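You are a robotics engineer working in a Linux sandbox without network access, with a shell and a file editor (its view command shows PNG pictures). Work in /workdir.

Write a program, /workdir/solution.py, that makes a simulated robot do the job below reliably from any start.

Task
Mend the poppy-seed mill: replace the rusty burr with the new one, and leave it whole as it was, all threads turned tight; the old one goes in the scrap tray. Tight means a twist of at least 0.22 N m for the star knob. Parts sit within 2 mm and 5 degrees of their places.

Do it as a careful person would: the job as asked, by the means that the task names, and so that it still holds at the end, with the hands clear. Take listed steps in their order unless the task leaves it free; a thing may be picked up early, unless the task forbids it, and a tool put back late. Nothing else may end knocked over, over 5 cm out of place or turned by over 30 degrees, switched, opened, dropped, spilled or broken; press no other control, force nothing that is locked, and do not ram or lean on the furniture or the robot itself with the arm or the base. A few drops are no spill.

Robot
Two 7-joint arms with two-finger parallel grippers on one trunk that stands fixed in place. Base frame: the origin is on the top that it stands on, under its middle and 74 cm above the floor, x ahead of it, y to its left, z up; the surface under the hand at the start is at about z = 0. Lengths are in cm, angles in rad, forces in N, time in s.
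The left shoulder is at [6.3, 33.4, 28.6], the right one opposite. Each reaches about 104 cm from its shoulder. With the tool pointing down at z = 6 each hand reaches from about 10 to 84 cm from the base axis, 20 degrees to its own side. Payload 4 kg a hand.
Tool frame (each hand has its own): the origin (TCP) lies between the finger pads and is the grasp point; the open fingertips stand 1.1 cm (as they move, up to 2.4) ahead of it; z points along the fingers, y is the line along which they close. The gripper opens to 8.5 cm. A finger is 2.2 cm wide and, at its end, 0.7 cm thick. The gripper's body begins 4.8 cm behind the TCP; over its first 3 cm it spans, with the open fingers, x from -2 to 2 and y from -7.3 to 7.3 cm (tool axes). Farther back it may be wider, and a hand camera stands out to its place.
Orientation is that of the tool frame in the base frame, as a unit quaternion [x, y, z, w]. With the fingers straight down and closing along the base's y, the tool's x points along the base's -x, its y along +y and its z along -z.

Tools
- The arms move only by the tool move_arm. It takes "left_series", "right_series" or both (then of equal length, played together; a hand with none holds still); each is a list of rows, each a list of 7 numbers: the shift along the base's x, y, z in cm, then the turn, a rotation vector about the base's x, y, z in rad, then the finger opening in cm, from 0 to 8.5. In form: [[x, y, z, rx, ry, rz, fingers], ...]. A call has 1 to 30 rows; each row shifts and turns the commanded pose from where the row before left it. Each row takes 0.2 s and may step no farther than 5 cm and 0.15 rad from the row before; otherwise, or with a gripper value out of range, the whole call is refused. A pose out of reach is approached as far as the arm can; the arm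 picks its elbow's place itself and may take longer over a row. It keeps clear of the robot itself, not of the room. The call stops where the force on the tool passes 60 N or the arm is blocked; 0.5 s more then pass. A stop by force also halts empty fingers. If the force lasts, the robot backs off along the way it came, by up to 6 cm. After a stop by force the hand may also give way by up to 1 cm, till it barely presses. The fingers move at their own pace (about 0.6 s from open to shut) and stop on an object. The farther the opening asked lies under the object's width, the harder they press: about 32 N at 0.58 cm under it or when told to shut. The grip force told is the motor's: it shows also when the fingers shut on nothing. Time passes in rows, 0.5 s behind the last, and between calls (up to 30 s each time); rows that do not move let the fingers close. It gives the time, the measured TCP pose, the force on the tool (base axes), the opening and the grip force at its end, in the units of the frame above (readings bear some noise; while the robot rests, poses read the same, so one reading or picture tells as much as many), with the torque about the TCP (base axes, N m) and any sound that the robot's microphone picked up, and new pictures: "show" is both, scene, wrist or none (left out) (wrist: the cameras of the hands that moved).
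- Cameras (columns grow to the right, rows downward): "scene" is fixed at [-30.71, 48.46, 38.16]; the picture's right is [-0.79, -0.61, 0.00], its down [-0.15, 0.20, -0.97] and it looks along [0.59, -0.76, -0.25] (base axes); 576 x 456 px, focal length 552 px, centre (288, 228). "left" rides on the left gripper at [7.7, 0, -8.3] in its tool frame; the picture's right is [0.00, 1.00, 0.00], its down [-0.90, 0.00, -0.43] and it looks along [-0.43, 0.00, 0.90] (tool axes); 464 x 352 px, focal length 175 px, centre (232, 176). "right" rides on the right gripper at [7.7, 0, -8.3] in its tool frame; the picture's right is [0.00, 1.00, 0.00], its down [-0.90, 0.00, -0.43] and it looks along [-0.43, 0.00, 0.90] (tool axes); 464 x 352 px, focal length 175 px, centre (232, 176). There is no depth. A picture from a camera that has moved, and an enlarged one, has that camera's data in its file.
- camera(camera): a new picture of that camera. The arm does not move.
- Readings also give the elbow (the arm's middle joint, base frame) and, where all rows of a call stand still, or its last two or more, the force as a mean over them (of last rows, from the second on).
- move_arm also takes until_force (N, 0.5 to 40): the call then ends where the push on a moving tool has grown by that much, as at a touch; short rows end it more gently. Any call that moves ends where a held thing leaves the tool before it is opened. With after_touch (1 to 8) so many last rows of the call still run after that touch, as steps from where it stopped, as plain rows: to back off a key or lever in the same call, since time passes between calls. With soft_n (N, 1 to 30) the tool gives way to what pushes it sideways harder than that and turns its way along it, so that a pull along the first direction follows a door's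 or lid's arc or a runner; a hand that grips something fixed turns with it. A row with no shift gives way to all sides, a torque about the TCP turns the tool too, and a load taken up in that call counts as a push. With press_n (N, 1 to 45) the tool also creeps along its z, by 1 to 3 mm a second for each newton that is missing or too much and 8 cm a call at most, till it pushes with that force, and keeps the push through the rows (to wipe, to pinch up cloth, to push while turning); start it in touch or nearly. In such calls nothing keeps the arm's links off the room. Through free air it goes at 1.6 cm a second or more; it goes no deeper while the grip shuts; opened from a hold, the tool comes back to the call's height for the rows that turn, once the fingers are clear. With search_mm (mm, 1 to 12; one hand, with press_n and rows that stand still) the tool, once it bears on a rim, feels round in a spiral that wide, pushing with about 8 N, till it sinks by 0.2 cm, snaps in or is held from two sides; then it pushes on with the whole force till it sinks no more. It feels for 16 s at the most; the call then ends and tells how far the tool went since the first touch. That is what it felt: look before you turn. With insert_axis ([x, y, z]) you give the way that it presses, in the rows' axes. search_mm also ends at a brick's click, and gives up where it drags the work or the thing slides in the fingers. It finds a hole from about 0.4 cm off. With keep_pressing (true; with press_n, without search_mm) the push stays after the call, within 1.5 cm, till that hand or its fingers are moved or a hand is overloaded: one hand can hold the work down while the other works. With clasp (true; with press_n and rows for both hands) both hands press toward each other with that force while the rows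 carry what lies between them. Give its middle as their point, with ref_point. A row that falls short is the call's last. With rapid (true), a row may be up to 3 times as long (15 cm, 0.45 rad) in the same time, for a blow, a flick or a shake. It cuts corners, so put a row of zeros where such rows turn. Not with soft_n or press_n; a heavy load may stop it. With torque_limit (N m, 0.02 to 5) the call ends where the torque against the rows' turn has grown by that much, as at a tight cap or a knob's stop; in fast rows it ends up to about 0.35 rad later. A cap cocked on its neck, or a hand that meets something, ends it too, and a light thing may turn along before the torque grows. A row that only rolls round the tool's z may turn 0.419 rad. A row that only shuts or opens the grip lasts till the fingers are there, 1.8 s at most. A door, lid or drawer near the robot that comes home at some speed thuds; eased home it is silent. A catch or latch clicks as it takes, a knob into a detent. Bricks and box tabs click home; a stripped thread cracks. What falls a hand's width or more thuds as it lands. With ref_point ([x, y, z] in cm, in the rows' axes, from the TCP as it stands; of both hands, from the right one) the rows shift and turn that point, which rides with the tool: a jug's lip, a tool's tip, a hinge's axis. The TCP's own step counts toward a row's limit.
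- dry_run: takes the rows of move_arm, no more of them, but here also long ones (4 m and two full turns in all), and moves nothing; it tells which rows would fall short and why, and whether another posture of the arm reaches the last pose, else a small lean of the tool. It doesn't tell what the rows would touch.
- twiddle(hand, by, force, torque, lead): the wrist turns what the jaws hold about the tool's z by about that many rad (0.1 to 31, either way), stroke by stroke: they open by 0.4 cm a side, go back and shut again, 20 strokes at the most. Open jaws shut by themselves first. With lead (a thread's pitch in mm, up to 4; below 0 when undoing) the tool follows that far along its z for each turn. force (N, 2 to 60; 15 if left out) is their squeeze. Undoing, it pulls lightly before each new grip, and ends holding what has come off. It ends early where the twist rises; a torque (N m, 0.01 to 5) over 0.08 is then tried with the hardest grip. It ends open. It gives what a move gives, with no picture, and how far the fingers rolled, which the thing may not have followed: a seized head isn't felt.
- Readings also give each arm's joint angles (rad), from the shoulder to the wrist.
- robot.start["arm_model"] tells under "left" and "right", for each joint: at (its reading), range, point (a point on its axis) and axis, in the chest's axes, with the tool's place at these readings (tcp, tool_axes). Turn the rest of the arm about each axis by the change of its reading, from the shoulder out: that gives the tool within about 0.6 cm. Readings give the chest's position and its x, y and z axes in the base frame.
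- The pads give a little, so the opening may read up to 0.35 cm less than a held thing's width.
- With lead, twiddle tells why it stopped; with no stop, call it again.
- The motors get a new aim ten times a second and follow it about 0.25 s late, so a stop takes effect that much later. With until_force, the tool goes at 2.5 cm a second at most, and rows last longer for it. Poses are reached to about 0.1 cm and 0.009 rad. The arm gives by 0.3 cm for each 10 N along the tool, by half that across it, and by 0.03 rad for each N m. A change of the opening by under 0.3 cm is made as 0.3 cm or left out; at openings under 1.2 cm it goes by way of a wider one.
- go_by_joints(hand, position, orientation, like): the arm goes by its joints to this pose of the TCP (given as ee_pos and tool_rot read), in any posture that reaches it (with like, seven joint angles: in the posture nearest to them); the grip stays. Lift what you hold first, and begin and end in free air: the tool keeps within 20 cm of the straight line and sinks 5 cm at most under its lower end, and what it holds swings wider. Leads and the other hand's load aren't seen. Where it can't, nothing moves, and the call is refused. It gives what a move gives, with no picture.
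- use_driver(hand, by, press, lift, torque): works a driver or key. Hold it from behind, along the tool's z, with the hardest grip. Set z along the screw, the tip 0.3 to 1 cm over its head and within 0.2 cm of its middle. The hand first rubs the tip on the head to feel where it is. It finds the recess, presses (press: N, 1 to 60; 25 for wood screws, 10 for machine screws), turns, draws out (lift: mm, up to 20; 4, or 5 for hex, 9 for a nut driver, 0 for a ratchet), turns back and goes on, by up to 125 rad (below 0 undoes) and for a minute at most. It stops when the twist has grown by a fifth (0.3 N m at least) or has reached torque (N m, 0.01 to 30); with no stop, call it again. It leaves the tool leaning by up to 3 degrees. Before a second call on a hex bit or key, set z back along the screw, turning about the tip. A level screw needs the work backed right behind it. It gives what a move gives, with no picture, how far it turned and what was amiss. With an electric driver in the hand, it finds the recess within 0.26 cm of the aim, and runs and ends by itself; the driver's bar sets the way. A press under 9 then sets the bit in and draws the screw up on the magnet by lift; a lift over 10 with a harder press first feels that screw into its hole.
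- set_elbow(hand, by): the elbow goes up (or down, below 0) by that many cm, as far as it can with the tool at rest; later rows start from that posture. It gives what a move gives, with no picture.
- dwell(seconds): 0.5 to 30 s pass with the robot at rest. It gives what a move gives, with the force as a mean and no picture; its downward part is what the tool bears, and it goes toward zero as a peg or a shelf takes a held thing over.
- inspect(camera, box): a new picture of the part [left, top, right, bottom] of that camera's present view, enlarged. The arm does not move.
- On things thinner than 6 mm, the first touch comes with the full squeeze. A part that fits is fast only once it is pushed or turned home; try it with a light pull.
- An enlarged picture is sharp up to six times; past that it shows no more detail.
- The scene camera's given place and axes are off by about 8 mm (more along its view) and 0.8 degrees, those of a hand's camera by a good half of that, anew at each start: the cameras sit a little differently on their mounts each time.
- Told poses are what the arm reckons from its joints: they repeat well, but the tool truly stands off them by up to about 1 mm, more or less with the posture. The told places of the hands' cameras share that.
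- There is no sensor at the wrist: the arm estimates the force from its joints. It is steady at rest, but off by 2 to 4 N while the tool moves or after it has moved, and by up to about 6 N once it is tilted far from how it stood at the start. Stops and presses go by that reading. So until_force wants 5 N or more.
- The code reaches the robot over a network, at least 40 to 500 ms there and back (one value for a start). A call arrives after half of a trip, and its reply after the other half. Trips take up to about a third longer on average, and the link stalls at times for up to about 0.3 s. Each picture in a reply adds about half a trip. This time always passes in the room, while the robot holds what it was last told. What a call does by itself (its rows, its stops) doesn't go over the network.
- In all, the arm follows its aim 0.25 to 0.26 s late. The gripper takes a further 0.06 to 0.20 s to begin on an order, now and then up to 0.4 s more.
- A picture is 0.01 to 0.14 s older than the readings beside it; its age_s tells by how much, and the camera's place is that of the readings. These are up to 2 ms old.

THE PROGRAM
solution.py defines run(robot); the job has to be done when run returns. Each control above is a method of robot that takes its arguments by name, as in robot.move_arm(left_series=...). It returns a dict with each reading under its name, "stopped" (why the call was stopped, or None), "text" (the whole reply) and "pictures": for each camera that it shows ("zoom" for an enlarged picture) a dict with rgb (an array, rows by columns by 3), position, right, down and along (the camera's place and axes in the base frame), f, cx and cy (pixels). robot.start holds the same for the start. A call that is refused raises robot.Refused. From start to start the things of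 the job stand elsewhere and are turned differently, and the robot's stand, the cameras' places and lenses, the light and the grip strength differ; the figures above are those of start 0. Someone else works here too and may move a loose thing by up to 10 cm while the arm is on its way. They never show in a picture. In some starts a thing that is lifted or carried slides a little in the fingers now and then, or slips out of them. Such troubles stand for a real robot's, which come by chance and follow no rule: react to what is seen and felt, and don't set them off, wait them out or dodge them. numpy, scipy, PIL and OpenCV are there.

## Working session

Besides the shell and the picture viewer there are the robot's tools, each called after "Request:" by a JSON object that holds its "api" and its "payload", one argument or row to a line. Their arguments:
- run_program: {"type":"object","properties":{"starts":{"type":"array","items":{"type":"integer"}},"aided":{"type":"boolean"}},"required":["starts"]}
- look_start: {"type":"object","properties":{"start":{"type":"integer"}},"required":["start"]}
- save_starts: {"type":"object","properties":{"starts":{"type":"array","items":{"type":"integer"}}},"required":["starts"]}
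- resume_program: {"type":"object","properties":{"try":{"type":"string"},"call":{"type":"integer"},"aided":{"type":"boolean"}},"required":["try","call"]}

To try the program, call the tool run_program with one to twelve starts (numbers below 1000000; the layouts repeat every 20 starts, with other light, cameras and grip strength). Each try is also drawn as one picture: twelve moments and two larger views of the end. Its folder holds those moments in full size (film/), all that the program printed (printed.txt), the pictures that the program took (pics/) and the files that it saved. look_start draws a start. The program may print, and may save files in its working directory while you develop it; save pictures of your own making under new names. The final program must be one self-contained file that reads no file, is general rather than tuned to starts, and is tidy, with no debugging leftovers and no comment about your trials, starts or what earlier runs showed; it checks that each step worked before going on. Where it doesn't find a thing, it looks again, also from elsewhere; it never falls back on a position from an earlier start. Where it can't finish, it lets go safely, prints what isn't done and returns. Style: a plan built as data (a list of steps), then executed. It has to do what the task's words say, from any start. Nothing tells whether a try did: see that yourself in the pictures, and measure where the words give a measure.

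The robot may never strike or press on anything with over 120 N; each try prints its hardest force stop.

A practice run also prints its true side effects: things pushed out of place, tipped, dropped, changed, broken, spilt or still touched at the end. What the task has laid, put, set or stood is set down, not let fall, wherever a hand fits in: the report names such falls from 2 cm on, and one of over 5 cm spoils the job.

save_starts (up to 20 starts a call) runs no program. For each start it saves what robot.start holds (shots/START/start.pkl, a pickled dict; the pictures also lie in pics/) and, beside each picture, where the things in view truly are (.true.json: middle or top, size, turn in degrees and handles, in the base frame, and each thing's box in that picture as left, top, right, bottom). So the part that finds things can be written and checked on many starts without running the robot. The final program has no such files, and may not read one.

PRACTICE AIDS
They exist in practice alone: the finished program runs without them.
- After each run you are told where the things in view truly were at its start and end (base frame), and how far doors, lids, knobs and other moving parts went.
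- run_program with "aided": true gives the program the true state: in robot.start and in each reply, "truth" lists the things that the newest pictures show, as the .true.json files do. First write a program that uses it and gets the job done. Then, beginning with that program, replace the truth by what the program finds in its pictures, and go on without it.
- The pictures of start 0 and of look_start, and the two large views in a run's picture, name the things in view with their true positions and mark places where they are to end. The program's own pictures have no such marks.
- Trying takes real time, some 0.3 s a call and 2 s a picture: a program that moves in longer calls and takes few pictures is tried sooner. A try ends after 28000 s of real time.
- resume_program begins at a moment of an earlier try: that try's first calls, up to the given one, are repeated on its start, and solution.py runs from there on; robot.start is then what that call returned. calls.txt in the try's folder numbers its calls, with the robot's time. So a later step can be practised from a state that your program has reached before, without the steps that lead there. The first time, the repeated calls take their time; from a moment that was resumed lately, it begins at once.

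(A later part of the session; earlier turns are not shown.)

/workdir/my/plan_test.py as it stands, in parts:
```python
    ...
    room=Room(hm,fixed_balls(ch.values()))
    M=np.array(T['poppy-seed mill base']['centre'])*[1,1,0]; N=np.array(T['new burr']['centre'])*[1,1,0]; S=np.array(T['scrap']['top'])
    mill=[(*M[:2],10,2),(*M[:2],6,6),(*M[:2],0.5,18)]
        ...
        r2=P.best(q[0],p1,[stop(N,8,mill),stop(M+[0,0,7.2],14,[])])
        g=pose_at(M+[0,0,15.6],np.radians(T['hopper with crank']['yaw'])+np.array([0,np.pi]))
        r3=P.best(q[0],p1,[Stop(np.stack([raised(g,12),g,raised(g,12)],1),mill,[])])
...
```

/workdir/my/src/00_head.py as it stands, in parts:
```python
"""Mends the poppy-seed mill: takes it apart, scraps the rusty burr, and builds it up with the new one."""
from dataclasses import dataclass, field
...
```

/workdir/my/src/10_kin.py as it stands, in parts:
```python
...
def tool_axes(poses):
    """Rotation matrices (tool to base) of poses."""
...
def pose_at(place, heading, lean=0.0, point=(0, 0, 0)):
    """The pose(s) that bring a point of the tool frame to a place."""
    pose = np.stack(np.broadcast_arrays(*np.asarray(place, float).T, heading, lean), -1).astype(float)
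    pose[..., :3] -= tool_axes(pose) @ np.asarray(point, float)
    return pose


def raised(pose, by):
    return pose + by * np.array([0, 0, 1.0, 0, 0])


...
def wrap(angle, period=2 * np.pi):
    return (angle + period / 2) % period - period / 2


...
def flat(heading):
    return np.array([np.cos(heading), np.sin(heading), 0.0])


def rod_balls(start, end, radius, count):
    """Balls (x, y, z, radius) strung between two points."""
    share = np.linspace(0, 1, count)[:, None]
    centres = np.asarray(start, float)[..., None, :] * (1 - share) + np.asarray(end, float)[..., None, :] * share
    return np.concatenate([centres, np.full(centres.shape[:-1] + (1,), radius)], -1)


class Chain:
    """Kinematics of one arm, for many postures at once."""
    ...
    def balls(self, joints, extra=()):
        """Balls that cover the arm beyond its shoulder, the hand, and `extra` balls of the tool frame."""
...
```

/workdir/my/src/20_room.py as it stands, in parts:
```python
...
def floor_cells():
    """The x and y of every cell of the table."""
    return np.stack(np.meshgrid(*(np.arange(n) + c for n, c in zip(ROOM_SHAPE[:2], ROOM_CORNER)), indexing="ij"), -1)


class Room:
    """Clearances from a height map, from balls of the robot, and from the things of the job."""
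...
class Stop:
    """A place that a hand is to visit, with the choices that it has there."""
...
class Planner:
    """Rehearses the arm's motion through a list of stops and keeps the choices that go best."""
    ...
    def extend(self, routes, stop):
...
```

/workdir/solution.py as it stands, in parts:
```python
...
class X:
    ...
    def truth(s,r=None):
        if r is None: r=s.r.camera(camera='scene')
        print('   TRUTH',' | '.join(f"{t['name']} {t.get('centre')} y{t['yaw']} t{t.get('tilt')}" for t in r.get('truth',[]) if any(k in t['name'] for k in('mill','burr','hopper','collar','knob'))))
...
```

```bash
cd /workdir; df -h . | tail -1; cat > my/src/30_arm.py <<'E'

# ---------------------------------------------------------------- driving an arm

class Trouble(Exception):
    """A step didn't go as it should."""


class Arm:
    """One arm: its latest readings, the pose that it was last told, and its motions."""

    MAX_ROWS = 30
    OPEN = 8.5

    def __init__(self, robot, name):
        self.robot, self.name = robot, name
        self.chain = Chain(robot.start["arm_model"][name], np.array(robot.start["chest position"]))
        self.opening = self.OPEN
        self.note(robot.start)
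        self.aim_place, self.aim_axes = self.place, self.axes

    def note(self, reply):
        self.joints = np.array(reply[f"{self.name}_joint angles"])
        self.place = np.array(reply[f"{self.name}_ee_pos"])
        self.axes = Rotation.from_quat(reply[f"{self.name}_tool_rot"]).as_matrix()
        self.force = np.array(reply[f"{self.name}_ft_force"])
        self.width = reply[f"{self.name}_gripper_width"]
        self.squeeze = reply[f"{self.name}_finger_force"]
        self.stopped = reply["stopped"]

    def trust_readings(self, share):
        """Moves the estimate of the told pose toward the readings, so that errors don't add up."""
        self.aim_place = self.aim_place + share * (self.place - self.aim_place)
        turn = Rotation.from_matrix(self.axes @ self.aim_axes.T).as_rotvec()
        self.aim_axes = Rotation.from_rotvec(share * turn).as_matrix() @ self.aim_axes

    @property
    def pose(self):
        x, y, z = self.aim_axes.T
        return np.array([*self.aim_place, np.arctan2(y[0], -y[1]), np.arctan2(x[2], -z[2])])

    def follow(self, way, pace=3.0, turn_pace=0.13, **options):
        """Goes through poses whose headings run on from the present one; tells whether it got there."""
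        poses = [self.pose]
        for goal in way:
            start = poses[-1]
            count = max(np.linalg.norm(goal[:3] - start[:3]) / pace, np.linalg.norm(goal[3:] - start[3:]) / turn_pace)
            if count > 0.01 or len(poses) == 1:
                poses.extend(np.linspace(start, goal, max(1, int(np.ceil(count - 1e-6))) + 1)[1:])
        for first in range(1, len(poses), self.MAX_ROWS):
            if not self.play(np.array(poses[first:first + self.MAX_ROWS]), **options):
                return False
        return True

    def play(self, poses, **options):
        places = np.vstack([self.aim_place, poses[:, :3]])
        axes = np.concatenate([self.aim_axes[None], tool_axes(poses)])
        turns = Rotation.from_matrix(axes[1:] @ axes[:-1].transpose(0, 2, 1)).as_rotvec()
        rows = np.column_stack([np.diff(places, axis=0), turns, np.full(len(poses), self.opening)])
        self.note(self.robot.move_arm(**{f"{self.name}_series": rows.tolist()}, **options))
        self.aim_place, self.aim_axes = places[-1], axes[-1]
        if self.stopped or "press_n" in options:
            self.trust_readings(1.0)
        elif np.linalg.norm(self.place - self.aim_place) > 1.0:
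            self.trust_readings(1.0)
            self.stopped = "it fell short"
        return not self.stopped

    def move_to(self, pose, **options):
        heading = self.pose[3]
        return self.follow([np.array([*pose[:3], heading + wrap(pose[3] - heading), pose[4]])], **options)

    def rise(self, by, **options):
        return self.follow([raised(self.pose, by)], **options)

    def settle_at(self, pose, within=0.05):
        """Goes to a nearby pose in free air, and corrects what the readings show to be left."""
        arrived = self.move_to(pose, pace=1.0)
        for _ in range(3):
            if not arrived or np.linalg.norm((self.place - pose[:3]) * (1, 1, 0.5)) < within:
                break
            self.trust_readings(0.6)
            arrived = self.move_to(pose)
        return arrived

    def set_fingers(self, opening):
        self.opening = opening
        self.note(self.robot.move_arm(**{f"{self.name}_series": [[0, 0, 0, 0, 0, 0, opening]]}))

    def twiddle(self, **options):
        reply = self.robot.twiddle(hand=self.name, **options)
        self.note(reply)
        self.trust_readings(1.0)
        self.opening = 0.0 if self.squeeze > 5 else self.width
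        return reply
E
cat > my/dev.py <<'E'

# ================= dev wrapper
import pickle as _pk, time as _tm
class Logged:
    def __init__(s,r):
        s._r=r; s.start=r.start; s.Refused=r.Refused; s.truth={}; s.meta=[]; s.tag=''; s.n=0; s._t(r.start)
    def _t(s,rep):
        for t in rep.get('truth',[]) or []: s.truth[t['name']]=t
    def __getattr__(s,k):
        f=getattr(s._r,k)
        def g(**kw):
            rep=f(**kw); s._t(rep); s.n+=1
            for name,p in rep.get('pictures',{}).items():
                s.meta.append(dict(tag=s.tag,n=s.n,cam=kw.get('camera'),truth={t['name']:t for t in rep.get('truth',[]) or []},c={a:b for a,b in p.items() if a!='rgb'}))
            if k not in('camera','inspect','dry_run'):
                h=kw.get('hand') or ('left' if 'left_series' in kw else 'right')
                o={a:(np.round(b,2).tolist() if a!='hand' and not isinstance(b,str) else b) for a,b in kw.items() if 'series' not in a and a!='hand'}
                ex={a:b for a,b in rep.items() if not(a.startswith(('left','right','chest','stopped')) or a in('clock','text','truth','pictures'))}
                print(f"  #{s.n} {rep['clock']} {k[:4]} {h[0]} {o or ''} -> {rep[h+'_ee_pos']} F{rep[h+'_ft_force']} Tz{rep[h+'_ft_torque'][2]} w{rep[h+'_gripper_width']}/{rep[h+'_finger_force']:.0f} q{np.round(rep[h+'_joint angles'],1).tolist()} {(rep['stopped'] or '')[:110]} {ex or ''}")
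            return rep
        return g
_run=run
def run(robot):
    r=Logged(robot)
    try: _run(r)
    finally: _pk.dump(r.meta,open('meta.pkl','wb'))
E
cat > my/aided_job.py <<'E'

HEADINGS = np.radians(np.arange(0, 360, 15))
TIP = 17.8
@dataclass(frozen=True)
class Part:
    name: str; seat: float; height: float; radius: float; width: float; point: tuple; lean: float = 0.0; bore_at: float = 0.0
KNOB = Part("star knob", 17.0, 2.5, 1.7, 3.4, (0, 0, 2.9))
COLLAR = Part("brass collar", 15.8, 1.2, 1.3, 2.6, (0, 0, 2.5))
HOPPER = Part("hopper with crank", 8.2, 9.6, 4.2, 1.9, (0, 0, 7.4), bore_at=1.8)
OLD = Part("rusty burr", 7.2, 2.8, 2.8, 5.6, (-1.0, 0, 1.8), np.radians(41))
NEW = Part("new burr", 7.2, 2.8, 2.8, 5.6, (-1.24, 0, 2.07), np.radians(41))
class Job:
    def __init__(s, robot):
        s.r=robot; s.arms={h:Arm(robot,h) for h in('left','right')}; s.heights=np.full(ROOM_SHAPE[:2],27.); s.parked={}; s.active=None; s.cal=set()
    def other(s,arm): return s.arms['left' if arm.name=='right' else 'right']
    def room(s,arm,with_other=True):
        b=[rod_balls(a,e,r,int(np.linalg.norm(np.subtract(a,e))/1.5)+2) for a,e,r in MAST_RODS]
        for a in s.arms.values(): b.append(rod_balls([*a.chain.points[0,:2],0],[*a.chain.points[0,:2],29],5.5,15))
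        o=s.other(arm)
        if with_other: b.append(o.chain.balls(o.joints[None],FINGER_BALLS)[0])
        return Room(s.heights,np.concatenate(b))
    def go(s,arm,stops,pace=3.0):
        r=Planner(arm.chain,s.room(arm)).best(arm.joints,arm.pose,stops)
        if r is None: raise Trouble('no route')
        print('route',arm.name,round(r.cost,2),np.round(np.degrees(r.way[-1,3])))
        if not arm.follow(r.way,pace=pace): raise Trouble('stopped '+arm.stopped)
        return r
    def T(s,name): return s.r.truth[name]
    def foot(s,part):
        t=s.T(part.name); c=np.array(t['centre'])-[0,0,part.height/2]
        if part is HOPPER: c=c-2.62*flat(np.radians(t['yaw']))
        return c
    def mill(s): return np.array(s.T('poppy-seed mill base')['centre'])*[1,1,0]
    def shot(s,arm,tag,place=None,radius=None):
        s.r.tag=tag
        if place is None: return s.r.camera(camera=arm.name)
        cam=arm.place+arm.axes@[7.7,0,-8.3]; A=arm.axes@np.array([[0,1,0],[-.9026,0,-.4305],[-.4305,0,.9026]]).T
        d=(place-cam)@A; u,v=232+174.9*d[0]/d[2],176+174.9*d[1]/d[2]
        k=np.clip(176/(174.9*radius/d[2]*np.linalg.norm(d)/d[2]),1.05,6); w,h=232/k,176/k
        u=np.clip(u,w,464-w); v=np.clip(v,h,352-h)
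        return s.r.inspect(camera=arm.name,box=[int(u-w),int(v-h),int(u+w),int(v+h)])
    def posts(s,skip=()):
        M=s.mill(); p=[]
        if 'mill' not in skip:
            p+=[(*M[:2],10,2),(*M[:2],6,6.5),(*M[:2],0.5,18)]
            if np.linalg.norm(s.foot(HOPPER)[:2]-M[:2])<2 and s.foot(HOPPER)[2]<9 and HOPPER not in skip:
                p+=[(*M[:2],4.3,13.5),(*M[:2],1.7,19.5),(*(M+8.5*flat(np.radians(s.T(HOPPER.name)['yaw'])))[:2],1.5,18)]
        for q in(KNOB,COLLAR,HOPPER,OLD,NEW):
            f=s.foot(q)
            if q not in skip and f[2]<2:
                p.append((*f[:2],q.radius,q.height))
                if q is HOPPER: p.append((*(f+8.5*flat(np.radians(s.T(q.name)['yaw'])))[:2],2,9.6))
        if 'tray' not in skip: p.append((*s.T('scrap')['top'][:2],7,2.2))
        return p
    def free_stop(s,poses,skip=(),load=()): return Stop(np.array(poses)[:,None],s.posts(skip),[],load)
    def rest(s,arm):
        side=1 if arm.name=='left' else -1
        s.go(arm,[s.free_stop(pose_at([32,side*45,40],HEADINGS[[0,2,22]]))])
    def survey(s):
        for arm in sorted(s.arms.values(),key=lambda a:abs(a.place[1])):
            side=1 if arm.name=='left' else -1
            s.go(arm,[s.free_stop([np.array([24,side*21,38,-side*np.pi/2,np.radians(15)])])])
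        for arm in s.arms.values():
            s.shot(arm,'survey')
            for b in([40,20,272,196],[192,20,424,196],[116,110,348,286]): s.r.inspect(camera=arm.name,box=b)
        s.heights=np.zeros(ROOM_SHAPE[:2])
        if 'leaflet' in s.r.truth:
            L=s.T('leaflet'); d=floor_cells()-L['centre'][:2]; a=np.radians(L['yaw'])
            s.heights[(abs(d@[np.cos(a),np.sin(a)])<21.5)&(abs(d@[-np.sin(a),np.cos(a)])<10)]=27
        for n,t in s.r.truth.items():
            if 'cap' in n or 'bung' in n: s.heights[np.linalg.norm(floor_cells()-t['centre'][:2],axis=-1)<2.5]=3
    def use(s,stops,prefer=None):
        best=None
        for arm in s.arms.values():
            r=Planner(arm.chain,s.room(arm,False)).best(arm.joints,arm.pose,stops)
            if r is not None:
                c=r.cost+(0 if arm is s.active else 0.8)
                if best is None or c<best[0]: best=(c,arm)
        if best is None: raise Trouble('no hand')
        arm=best[1]
        if arm is not s.active: s.rest(s.other(arm)); s.active=arm
        return arm
    def calibrate(s,arm):
        if arm.name in s.cal: return
        s.cal.add(arm.name); M=s.mill(); out=np.arctan2(*(M-arm.chain.points[0])[1::-1])
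        for turn,lean,z in((-2.0,0,27),(0,0,25),(2.0,0,27),(0.7,0.72,25)):
            s.go(arm,[s.free_stop(pose_at(M+[0,0,z],out+turn+np.array([0,-.3,.3,-.6,.6]),lean,(0 if lean==0 else 1,0,0)))])
            s.shot(arm,'cal',M+[0,0,7],11)
            if turn==0: s.shot(arm,'calwide')
    def grip_stop(s,part,foot,headings=None,load=False):
        on=foot[2]>5
        if headings is None: headings=HEADINGS
        g=pose_at(foot,headings,part.lean,part.point)
        lift=max(TIP+1.5-foot[2],6 if part is KNOB else 0,24-g[0,2]) if on else (6 if part is not HOPPER else 7)
        skip=(part,) if load else ()
        ld=((*part.point,part.radius*0.3),) if load else ()
        return Stop(np.stack([raised(g,lift),g],1),s.posts(skip),s.posts((part,'mill') if on else (part,)),ld)
    def heads(s,part,yaw): return yaw+np.array([0,np.pi]) if part is HOPPER else None
    def spot(s,part,arm):
        cells=floor_cells().astype(float); M=s.mill()
        d=s.room(arm).distance[:,:,0].astype(float)
        for x,y,r,t in s.posts((part,)): d=np.minimum(d,np.linalg.norm(cells-(x,y),axis=-1)-r)
        d=np.minimum(d,np.linalg.norm(cells-s.foot(NEW)[:2],axis=-1)-7)
        need=11 if part is HOPPER else 6
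        sh=np.linalg.norm(cells-arm.chain.points[0,:2],axis=-1)
        c=np.linalg.norm(cells-M[:2],axis=-1)+5*np.maximum(need-d,0)+1e3*((sh<30)|(sh>62)|(cells[...,0]>48)|(cells[...,0]<8))
        return np.r_[cells.reshape(-1,2)[c.argmin()],0]
    def pick(s,part,then):
        f=s.foot(part); yaw=np.radians(s.T(part.name)['yaw'])
        st=s.grip_stop(part,f,s.heads(part,yaw))
        arm=s.use([st,*then]); s.calibrate(arm); arm.opening=min(8.5,part.width+2.1)
        r=s.go(arm,[st,*then]); hover=arm.pose
        s.shot(arm,'hover wide '+part.name); s.shot(arm,'hover '+part.name,f+[0,0,min(part.height/2,2)],max(part.radius+2,9 if f[2]>5 or part is HOPPER else 0))
        f2=s.foot(part)
        if np.linalg.norm(f2-f)>0.3: print('MOVED',part.name,f,f2); return s.pick(part,then)
        g=pose_at(f2,hover[3],part.lean,part.point)
        arm.move_to(raised(g,1.0),pace=1.5); arm.settle_at(raised(g,0.0))
        s.shot(arm,'open '+part.name,f+[0,0,part.height/2],part.radius+(1.5 if part is not HOPPER else 6))
        if np.linalg.norm(s.foot(part)-f2)>0.3:
            print('MOVED late',part.name,f2,s.foot(part)); arm.move_to(hover); return s.pick(part,then)
        if part is KNOB and f[2]>5:
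            for _ in range(6):
                arm.twiddle(by=-31,lead=-1.25,force=20)
                if arm.stopped: break
            arm.rise(0.5,pace=0.3)
        else: arm.set_fingers(0)
        s.hand(arm,part,'gripped')
        if not arm.rise(hover[2]-arm.pose[2],pace=0.6): s.lost(arm,part)
        s.hand(arm,part,'lifted')
        return arm
    def lost(s,arm,part):
        s.r.dwell(seconds=2); s.shot(arm,'lost'); s.r.camera(camera='scene'); print('LOST',part.name,s.T(part.name)); raise Trouble('lost')
    def hand(s,arm,part,tag):
        s.shot(arm,tag+' '+part.name,arm.place+arm.axes@part.point+[0,0,part.height/2],part.radius+(1.2 if part is not HOPPER else 6))
        p=(s.foot(part)-arm.place)@arm.axes
        print('INHAND',tag,part.name,np.round(p-part.point,2),'tilt',s.T(part.name)['tilt'],'w',arm.width)
        if np.linalg.norm(p-part.point)>2: s.lost(arm,part)
        return p*[1,0,1]
    def carry(s,arm,part,stops):
        try: s.go(arm,stops)
        except Trouble as e: print(e); s.lost(arm,part)
    def put(s,arm,part,spot,headings=None):
        s.carry(arm,part,[s.grip_stop(part,spot,headings,True)])
        p=s.hand(arm,part,'over table'); s.shot(arm,'spot wide '+part.name)
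        g=pose_at(spot,arm.pose[3],part.lean,p)
        if not arm.move_to(raised(g,0.8),pace=1.0): s.lost(arm,part)
        arm.rise(-1.6,pace=0.15,until_force=6); print('put at',round(arm.place[2]-g[2],2))
        arm.set_fingers(part.width+(1.2 if part.lean else 2)); arm.rise(7,pace=1.5); s.shot(arm,'put '+part.name,spot+[0,0,1],9)
    def take_off(s,part):
        arm=s.pick(part,[]); s.put(arm,part,s.spot(part,arm))
    def scrap(s):
        S=np.array(s.T('scrap')['top'])
        arm=s.pick(OLD,[s.grip_stop(OLD,S,None,True)]); s.put(arm,OLD,np.array(s.T('scrap')['top']))
    def fit(s,part):
        M=s.mill(); heads=s.heads(part,s.crank)
        def stop():
            st=s.grip_stop(part,s.mill()+[0,0,part.seat],heads,True)
            if part is NEW:
                g=pose_at(s.mill()+[0,0,part.seat],HEADINGS[:,None]+np.radians([[-35,35,0]]),part.lean,part.point)
                st.poses=np.concatenate([st.poses,g],1)
            return st
        arm=s.pick(part,[stop()])
        if part is HOPPER: heads=np.array([s.crank+wrap(arm.pose[3]-np.radians(s.T(part.name)['yaw']))])
        s.carry(arm,part,[stop()])
        h=arm.pose[3]
        if part is NEW:
            arm.move_to(arm.pose+[*(-5*flat(h)),0,0]); s.shot(arm,'mill aside '+part.name,M+[0,0,6],9); arm.move_to(arm.pose+[*(5*flat(h)),0,0])
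        s.shot(arm,'mill '+part.name,M+[0,0,10],10)
        p=s.hand(arm,part,'over mill'); M=s.mill()
        at=lambda z,hh=h: pose_at(M+[0,0,z],hh,part.lean,p)
        arm.settle_at(at(TIP+0.4-part.bore_at))
        s.hand(arm,part,'at tip')
        bottom=lambda: (arm.place+arm.axes@p)[2]
        if part is KNOB:
            arm.move_to(at(TIP-0.6),pace=0.1,until_force=5); print('knob at',bottom())
            for k in range(3):
                arm.follow([arm.pose-[0,0,0.02,1.0,0]],press_n=6); s.hand(arm,part,'screw'); print('knob at',bottom(),s.T(part.name)['centre'])
            arm.rise(0.3,pace=0.1); s.hand(arm,part,'pulled'); arm.rise(-0.3,pace=0.1)
            for _ in range(6):
                rep=arm.twiddle(by=31,lead=1.25,force=20,torque=0.3); print(rep['text'][-200:]); s.shot(arm,'tight',M+[0,0,18],5); print(s.T(part.name),s.T('poppy-seed mill base')['yaw'],s.T(HOPPER.name)['yaw'])
                if arm.stopped: break
            arm.set_fingers(5.5); arm.rise(6); return
        if not arm.move_to(at(TIP-1.5-part.bore_at),pace=0.15,until_force=6):
            print('RIM at',bottom())
            arm.play(np.array([arm.pose]*3),press_n=8,search_mm=3,insert_axis=[0,0,-1]); print('after search',bottom())
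        if bottom()>part.seat+1.5: arm.rise(part.seat+1.2-bottom(),pace=0.4,until_force=10)
        arm.rise(part.seat-0.4-bottom(),pace=0.1,until_force=6); print('DOWN at',bottom()); s.hand(arm,part,'down')
        if part is NEW and bottom()>part.seat+0.2:
            for a in list(range(-35,36,5)):
                here=arm.place+arm.axes@p
                if a==-35: 
                    arm.rise(0.3,pace=0.2); arm.follow([pose_at(here+[0,0,0.3],arm.pose[3]+np.radians(-35*t),part.lean,p) for t in np.linspace(0,1,8)[1:]])
                    arm.rise(-0.7,pace=0.1,until_force=5)
                else: arm.follow([pose_at([*M[:2],here[2]],arm.pose[3]+np.radians(5),part.lean,p)],turn_pace=0.03,press_n=6,insert_axis=[0,0,-1])
                s.shot(arm,'hex',M+[0,0,8],5); print('HEX',a,round(bottom(),2),s.T(part.name)['centre'],s.T(part.name)['yaw']-s.T('poppy-seed mill base')['yaw'],s.T(part.name)['tilt'])
                if bottom()<part.seat+0.2: break
        arm.set_fingers(part.width+2); arm.rise(max(24-arm.pose[2],5),pace=1.5); s.shot(arm,'fitted '+part.name,M+[0,0,10],9)
        print('FITTED',s.T(part.name),s.T('poppy-seed mill base'))
def run(robot):
    j=Job(robot); j.survey(); j.crank=np.radians(j.T(HOPPER.name)['yaw'])
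    try:
        for p in(KNOB,COLLAR,HOPPER): j.take_off(p)
        j.scrap()
        for p in(NEW,HOPPER,COLLAR,KNOB): j.fit(p)
    except Trouble as e: print('TROUBLE',e)
E
cat my/src/{00,10,20,30}*.py my/aided_job.py my/dev.py > solution.py; python3 -c "import solution"
```

```text
/dev/vda        252G  1.5G   80G   2% /
```

Request:
{"api": "run_program", "payload": {
  "starts": [0,3],
  "aided": true
}}

```text
start 0: the program ran to its end; ended at 358 s after 98 calls; force stops 0; side effects: pm burr rusty was dropped, not set down; picture: runs/011_start0/film.png
truly, at the start (base frame, cm): poppy-seed mill base middle [32.5, -15.8, 8.9], turned -94.0 degrees; new burr middle [17.4, -24.9, 1.4], turned -127.0 degrees; hopper with crank middle [33.9, -18.0, 13.0], turned -59.0 degrees; brass collar middle [32.5, -15.8, 16.4], turned -94.0 degrees; star knob middle [32.5, -15.8, 18.2], turned -94.0 degrees; rusty burr middle [32.5, -15.8, 8.6], turned -94.0 degrees; scrap top [23.7, 5.1, 0.4], turned -65.0 degrees; leaflet middle [58.1, -31.1, 13.3], turned -84.0 degrees
truly, at the end (base frame, cm): poppy-seed mill base middle [32.5, -15.8, 8.9], turned -94.0 degrees; new burr middle [17.4, -24.9, 1.4], turned -127.0 degrees; hopper with crank middle [49.2, 5.9, 4.8], turned -60.0 degrees; brass collar middle [39.0, -1.0, 0.6], turned -93.0 degrees; star knob middle [18.2, -9.0, 1.3], turned 129.0 degrees; rusty burr middle [24.1, 4.3, 1.8], turned -135.0 degrees; scrap top [23.8, 5.0, 0.4], turned -64.0 degrees; scrap tray middle [23.8, 5.0, 1.1], turned -64.0 degrees; yellow airlock cap middle [30.5, 26.0, 0.7], turned -90.0 degrees; leaflet middle [58.1, -31.1, 13.3], turned -84.0 degrees
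[32.59, -15.77, 26.57] F[-0.4, 1.0, -5.6] Tz0.17 w1.87/32 q[1.1, 0.6, -0.0, 1.1, 0.0, 1.4, -0.0]  
INHAND lifted hopper with crank [-0.02  0.02 -0.03] tilt 1 w 1.87
route left 0.46 -60.0
  #76 324.5 move l  -> [48.03, 7.99, 14.32] F[0.2, 1.3, -3.2] Tz0.13 w1.87/32 q[0.5, 0.6, 0.0, 1.6, -0.0, 0.9, 0.5]  
INHAND over table hopper with crank [0.   0.08 0.02] tilt 1 w 1.87
  #79 326.8 move l  -> [47.98, 8.01, 8.13] F[0.1, 1.2, -4.1] Tz0.09 w1.87/32 q[0.5, 0.7, 0.0, 1.7, -0.0, 0.8, 0.5]  
  #80 329.0 move l {'until_force': 6} -> [47.92, 8.05, 7.43] F[0.0, 1.5, -2.2] Tz0.08 w1.87/31 q[0.5, 0.7, 0.0, 1.7, 0.0, 0.8, 0.5] stopped in row 8 (left hand): the force on the tool changed by as much as was asked; the commanded pose now li 
put at 0.01
  #81 330.2 move l  -> [48.03, 8.0, 7.45] F[1.2, 0.8, -1.1] Tz0.07 w3.89/0 q[0.5, 0.7, 0.0, 1.7, 0.0, 0.8, 0.5]  
  #82 331.9 move l  -> [47.97, 8.07, 14.4] F[0.2, 0.2, -1.1] Tz0.09 w3.89/0 q[0.5, 0.6, -0.0, 1.6, -0.0, 1.0, 0.5]  
route left 3.02 -105.0
  #84 339.5 move l  -> [32.72, -15.41, 24.06] F[0.7, 1.6, -2.6] Tz0.06 w7.76/0 q[0.3, 0.5, -0.6, 1.8, -0.5, 0.6, 1.4]  
  #87 342.5 move l  -> [32.67, -15.37, 10.17] F[0.2, 1.2, -2.1] Tz0.2 w7.76/0 q[0.3, 0.9, -0.7, 1.9, -0.5, 0.2, 1.6]  
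  #88 343.3 move l  -> [32.64, -15.33, 9.23] F[-0.2, 0.8, -1.8] Tz0.16 w7.76/0 q[0.3, 0.9, -0.7, 1.9, -0.5, 0.2, 1.7]  
  #89 344.1 move l  -> [32.62, -15.35, 9.22] F[-0.4, 0.7, -1.8] Tz0.17 w7.76/0 q[0.3, 0.9, -0.7, 1.9, -0.5, 0.2, 1.7]  
  #91 346.0 move l  -> [32.65, -15.38, 9.22] F[0.4, 0.5, -1.5] Tz0.23 w5.6/31 q[0.3, 0.9, -0.7, 1.9, -0.5, 0.2, 1.7]  
INHAND gripped rusty burr [-0.02 -0.07 -0.  ] tilt 0 w 5.6
  #93 351.8 move l  -> [32.69, -15.42, 23.91] F[-1.7, 1.2, -7.0] Tz0.32 w5.6/32 q[0.3, 0.5, -0.6, 1.8, -0.5, 0.6, 1.4]  
INHAND lifted rusty burr [-0.42 -0.02  0.42] tilt 1 w 5.6
route left 0.54 -135.0
  #95 355.1 move l  -> [24.01, 5.35, 21.6] F[0.6, 0.6, -2.7] Tz0.05 w0.0/25 q[-0.2, 0.5, -0.8, 2.0, -0.5, 1.0, 2.1] stopped in row 11 (left hand): the held thing left the tool; the commanded pose is now the measured one {'heard': 'thud'}
stopped stopped in row 11 (left hand): the held thing left the tool; the commanded pose is now the measured one
  #96 357.7 dwel r {'seconds': 2} -> [31.86, -44.88, 40.01] F[-2.5, 1.8, -0.1] Tz-0.03 w8.51/0 q[0.7, -0.2, 0.9, 1.7, 0.1, 1.6, 0.2]  
LOST rusty burr {'name': 'rusty burr', 'centre': [24.1, 4.3, 1.8], 'size': [5.6, 5.5, 2.8], 'yaw': -135.0, 'tilt': 0, 'foot_top_z': [0.4, 3.2]}
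TROUBLE lost

start 3: the program ran to its end; ended at 448 s after 165 calls; force stops 0; side effects: none; picture: runs/011_start3/film.png
truly, at the start (base frame, cm): poppy-seed mill base middle [37.0, 3.4, 8.9], turned -77.0 degrees; new burr middle [20.8, -23.7, 1.4], turned -132.0 degrees; hopper with crank middle [38.9, 1.7, 13.0], turned -42.0 degrees; brass collar middle [37.0, 3.4, 16.4], turned -77.0 degrees; star knob middle [37.0, 3.4, 18.2], turned -77.0 degrees; rusty burr middle [37.0, 3.4, 8.6], turned -77.0 degrees; scrap top [14.8, 2.5, 0.4], turned -5.0 degrees; leaflet middle [63.2, -22.2, 13.3], turned -94.0 degrees
truly, at the end (base frame, cm): poppy-seed mill base middle [37.0, 3.4, 8.9], turned -77.0 degrees; new burr middle [37.0, 3.4, 8.6], turned -21.0 degrees; hopper with crank middle [42.7, -19.4, 4.8], turned -75.0 degrees; brass collar middle [30.1, -11.0, 0.6], turned -76.0 degrees; star knob middle [25.0, 13.9, 1.3], turned 75.0 degrees; rusty burr middle [14.9, 2.6, 1.8], turned -16.0 degrees; scrap top [14.8, 2.5, 0.4], turned -5.0 degrees; scrap tray middle [14.8, 2.5, 1.1], turned -5.0 degrees; leaflet middle [63.2, -22.2, 13.3], turned -94.0 degrees
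2, -2.4]  
  #144 431.7 move l  -> [36.55, 3.23, 10.16] F[3.9, -3.2, -3.4] Tz0.3 w5.6/36 q[1.5, 0.7, 0.3, 2.0, 0.8, 0.7, -2.4]  
  #145 433.1 move l {'until_force': 5} -> [36.62, 3.18, 9.97] F[5.1, -5.7, -1.8] Tz0.6 w5.6/37 q[1.5, 0.7, 0.3, 2.0, 0.8, 0.7, -2.4] stopped in row 4 (left hand): the force on the tool changed by as much as was asked; the commanded pose now li 
HEX -35 7.58 [37.1, 3.4, 9.0] 16.0 0
  #147 434.4 move l {'press_n': 6, 'insert_axis': [0, 0, -1]} -> [36.53, 3.16, 9.91] F[2.1, -4.3, 0.9] Tz0.43 w5.6/37 q[1.4, 0.7, 0.3, 2.0, 0.8, 0.8, -2.4]  
HEX -30 7.52 [37.0, 3.4, 9.0] 21.0 1
  #149 435.8 move l {'press_n': 6, 'insert_axis': [0, 0, -1]} -> [36.59, 3.09, 9.92] F[-1.0, -6.5, 5.3] Tz0.64 w5.6/36 q[1.4, 0.7, 0.3, 1.9, 0.7, 0.9, -2.4]  
HEX -25 7.53 [37.0, 3.4, 9.0] 26.0 1
  #151 437.1 move l {'press_n': 6, 'insert_axis': [0, 0, -1]} -> [36.6, 3.07, 9.93] F[-2.1, -5.7, 2.3] Tz0.46 w5.6/37 q[1.4, 0.7, 0.3, 1.8, 0.6, 0.9, -2.4]  
HEX -20 7.54 [37.0, 3.4, 9.0] 31.0 0
  #153 438.5 move l {'press_n': 6, 'insert_axis': [0, 0, -1]} -> [36.65, 3.04, 9.96] F[-3.4, -6.2, 1.9] Tz0.34 w5.6/37 q[1.4, 0.8, 0.3, 1.8, 0.6, 1.0, -2.4]  
HEX -15 7.57 [37.0, 3.4, 9.0] 36.0 0
  #155 439.8 move l {'press_n': 6, 'insert_axis': [0, 0, -1]} -> [36.7, 2.99, 9.93] F[-2.4, -7.6, 2.4] Tz0.57 w5.57/37 q[1.4, 0.8, 0.3, 1.7, 0.5, 1.1, -2.4]  
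HEX -10 7.54 [37.0, 3.4, 9.0] 41.0 1
  #157 441.2 move l {'press_n': 6, 'insert_axis': [0, 0, -1]} -> [36.73, 3.01, 9.92] F[-2.2, -8.6, 2.8] Tz0.49 w5.57/37 q[1.3, 0.8, 0.3, 1.7, 0.5, 1.1, -2.4]  
HEX -5 7.53 [37.0, 3.5, 9.0] 46.0 1
  #159 442.5 move l {'press_n': 6, 'insert_axis': [0, 0, -1]} -> [36.79, 2.99, 9.86] F[-2.6, -10.4, 1.1] Tz0.63 w5.57/37 q[1.3, 0.8, 0.3, 1.6, 0.4, 1.2, -2.4]  
HEX 0 7.47 [37.0, 3.4, 8.9] 51.0 1
  #161 443.9 move l {'press_n': 6, 'insert_axis': [0, 0, -1]} -> [36.85, 2.96, 9.69] F[-2.8, -9.5, 0.5] Tz0.72 w5.57/37 q[1.3, 0.9, 0.3, 1.5, 0.4, 1.2, -2.4]  
HEX 5 7.3 [37.0, 3.4, 8.7] 56.0 1
  #163 445.6 move l  -> [36.85, 2.96, 9.69] F[3.5, -2.6, 0.3] Tz0.71 w7.64/0 q[1.3, 0.9, 0.3, 1.5, 0.4, 1.2, -2.4]  
  #164 448.2 move l  -> [37.06, 3.41, 23.99] F[1.0, -2.8, 0.3] Tz0.34 w7.64/0 q[1.3, 0.7, 0.3, 1.4, 0.4, 1.5, -2.3]  
FITTED {'name': 'new burr', 'centre': [37.0, 3.4, 8.6], 'size': [5.6, 5.5, 2.8], 'yaw': -21.0, 'tilt': 0, 'foot_top_z': [7.2, 10.0]} {'name': 'poppy-seed mill base', 'centre': [37.0, 3.4, 8.9], 'size': [15.0, 15.0, 17.8], 'yaw': -77.0, 'tilt': 0, 'foot_top_z': [0.0, 17.8]}
TROUBLE no hand
```

```bash
cd /workdir
grep -v "^  #" runs/011_start0/printed.txt | cut -c1-120 | head -40;  grep -v "^  #" runs/011_start3/printed.txt | cut -c1-120 | grep -v HEX| tail -22; sed -n '/#13[3-9]/p;/#14[0-3]/p' runs/011_start3/printed.txt | cut -c1-150
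```

```text
route left 0.09 270.0
route right 0.28 90.0
route right 0.12 0.0
route left 0.07 -142.0
route left 0.16 -96.0
route left 0.18 19.0
route left 0.21 -4.0
route left 0.22 -30.0
INHAND gripped star knob [ 0.02 -0.04  0.18] tilt 1 w 3.4
INHAND lifted star knob [-0.04 -0.01  0.15] tilt 1 w 3.4
route left 1.83 -165.0
INHAND over table star knob [ 0.04 -0.01  0.11] tilt 1 w 3.4
put at 0.08
route left 0.35 -165.0
INHAND gripped brass collar [ 0.12 -0.01  0.03] tilt 1 w 2.48
INHAND lifted brass collar [ 0.06 -0.04  0.06] tilt 1 w 2.48
route left 0.25 -165.0
INHAND over table brass collar [ 0.04 -0.04 -0.02] tilt 1 w 2.48
put at -0.0
route left 0.12 -59.0
INHAND gripped hopper with crank [-0.03 -0.04 -0.04] tilt 1 w 1.87
INHAND lifted hopper with crank [-0.02  0.02 -0.03] tilt 1 w 1.87
route left 0.46 -60.0
INHAND over table hopper with crank [0.   0.08 0.02] tilt 1 w 1.87
put at 0.01
route left 3.02 -105.0
INHAND gripped rusty burr [-0.02 -0.07 -0.  ] tilt 0 w 5.6
INHAND lifted rusty burr [-0.42 -0.02  0.42] tilt 1 w 5.6
route left 0.54 -135.0
stopped stopped in row 11 (left hand): the held thing left the tool; the commanded pose is now the measured one
LOST rusty burr {'name': 'rusty burr', 'centre': [24.1, 4.3, 1.8], 'size': [5.6, 5.5, 2.8], 'yaw': -135.0, 'tilt': 0, 'f
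TROUBLE lost
INHAND gripped rusty burr [-0.01  0.04 -0.07] tilt 0 w 5.53
INHAND lifted rusty burr [ 0.06  0.02 -0.03] tilt 0 w 5.53
route right 0.58 165.0
INHAND over table rusty burr [-0.03  0.07 -0.1 ] tilt 0 w 5.53
put at 0.28
route right 0.23 30.0
route left 0.1 -124.0
route left 0.05 -78.0
route left 0.12 37.0
route left 0.02 31.0
route left 0.81 -45.0
INHAND gripped new burr [0.07 0.06 0.01] tilt 0 w 5.6
INHAND lifted new burr [ 0.06  0.01 -0.  ] tilt 0 w 5.6
route left 0.45 60.0
INHAND over mill new burr [-0.   -0.08  0.02] tilt 0 w 5.6
INHAND at tip new burr [ 0.1  -0.03  0.02] tilt 0 w 5.6
RIM at 16.241140202860525
after search 8.291140202860525
DOWN at 7.431140202860526
INHAND down new burr [ 0.1  -0.    0.01] tilt 0 w 5.6
FITTED {'name': 'new burr', 'centre': [37.0, 3.4, 8.6], 'size': [5.6, 5.5, 2.8], 'yaw': -21.0, 'tilt': 0, 'foot_top_z': 
TROUBLE no hand
  #135 407.6 move l  -> [36.85, 3.05, 20.63] F[2.3, -0.4, -2.8] Tz0.35 w5.6/37 q[1.3, 0.7, 0.2, 1.5, 0.4, 1.4, -2.3]  
  #136 408.4 move l  -> [36.86, 3.03, 20.64] F[2.4, -0.5, -2.7] Tz0.35 w5.6/37 q[1.3, 0.7, 0.2, 1.5, 0.4, 1.4, -2.3]  
  #137 409.2 move l  -> [36.77, 3.04, 20.53] F[2.9, -0.1, -3.8] Tz0.31 w5.6/37 q[1.3, 0.7, 0.2, 1.5, 0.4, 1.4, -2.3]  
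  #139 412.9 move l {'until_force': 6} -> [36.79, 3.02, 18.63] F[2.2, -4.9, -3.6] Tz0.59 w5.6/37 q[1.3, 0.7, 0.2, 1.5, 0.4, 1.4, -2.3] stopped in row 
  #140 425.4 move l {'press_n': 8, 'search_mm': 3, 'insert_axis': [0, 0, -1]} -> [36.77, 3.03, 10.68] F[2.6, -3.2, -3.3] Tz0.53 w5.6/37 q[1.3, 0.8, 0.
  #141 428.5 move l {'until_force': 6} -> [36.75, 2.96, 9.82] F[3.6, -3.2, -2.3] Tz0.56 w5.6/37 q[1.3, 0.8, 0.2, 1.6, 0.4, 1.2, -2.4] stopped in row 1
  #143 429.7 move l  -> [36.75, 3.03, 10.11] F[3.5, -2.1, -3.4] Tz0.36 w5.6/36 q[1.3, 0.8, 0.2, 1.6, 0.4, 1.2, -2.4]  
```

```bash
cd /workdir; stat -c '%n %y' runs/011_start*/{solution.py,calls.txt,film.png}; cat > my/exp_slip.py <<'E'
def run(robot):
    j=Job(robot); j.survey()
    import dataclasses
    part=NEW
    for rep in range(2):
        f=j.foot(part); st=j.grip_stop(part,f); arm=j.use([st]); arm.opening=7.7
        j.go(arm,[st]); h=arm.pose[3]; g=pose_at(f,h,part.lean,part.point)
        j.shot(arm,'x')
        arm.move_to(raised(g,1.0),pace=1.5); arm.settle_at(g); arm.set_fingers(0)
        def rep(tag):
            p=(j.foot(part)-arm.place)@arm.axes-part.point
            print('IH',tag,round(robot.dwell(seconds=0.5)['clock'],1) if 0 else '',np.round(arm.axes@p,2),j.T(part.name)['tilt'],arm.width,round(arm.place[2],1))
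            return np.linalg.norm(p)>2
        rep('grip'); lost=False
        seq=[(0,0,2)]*3+[(0,0,4)]*4+[(4,0,0),(-4,0,0)]*2+[(0,0,-5.4)]*4
        for d in seq:
            arm.follow([arm.pose+[*d,0,0]],pace=2)
            if rep(d): lost=True; break
        if lost: robot.dwell(seconds=2); print(j.T(part.name)); break
        arm.rise(-1,pace=0.2,until_force=6); arm.set_fingers(7.7); arm.rise(6)
E
cat my/src/{00,10,20,30}*.py my/aided_job.py my/exp_slip.py my/dev.py > solution.py
```

```text
runs/011_start0/solution.py 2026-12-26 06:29:54.513528067 +0000
runs/011_start3/solution.py 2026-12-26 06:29:55.234323751 +0000
runs/011_start0/calls.txt 1970-01-01 00:00:00.000000000 +0000
runs/011_start3/calls.txt 1970-01-01 00:00:00.000000000 +0000
runs/011_start0/film.png 1970-01-01 00:00:00.000000000 +0000
runs/011_start3/film.png 1970-01-01 00:00:00.000000000 +0000
```

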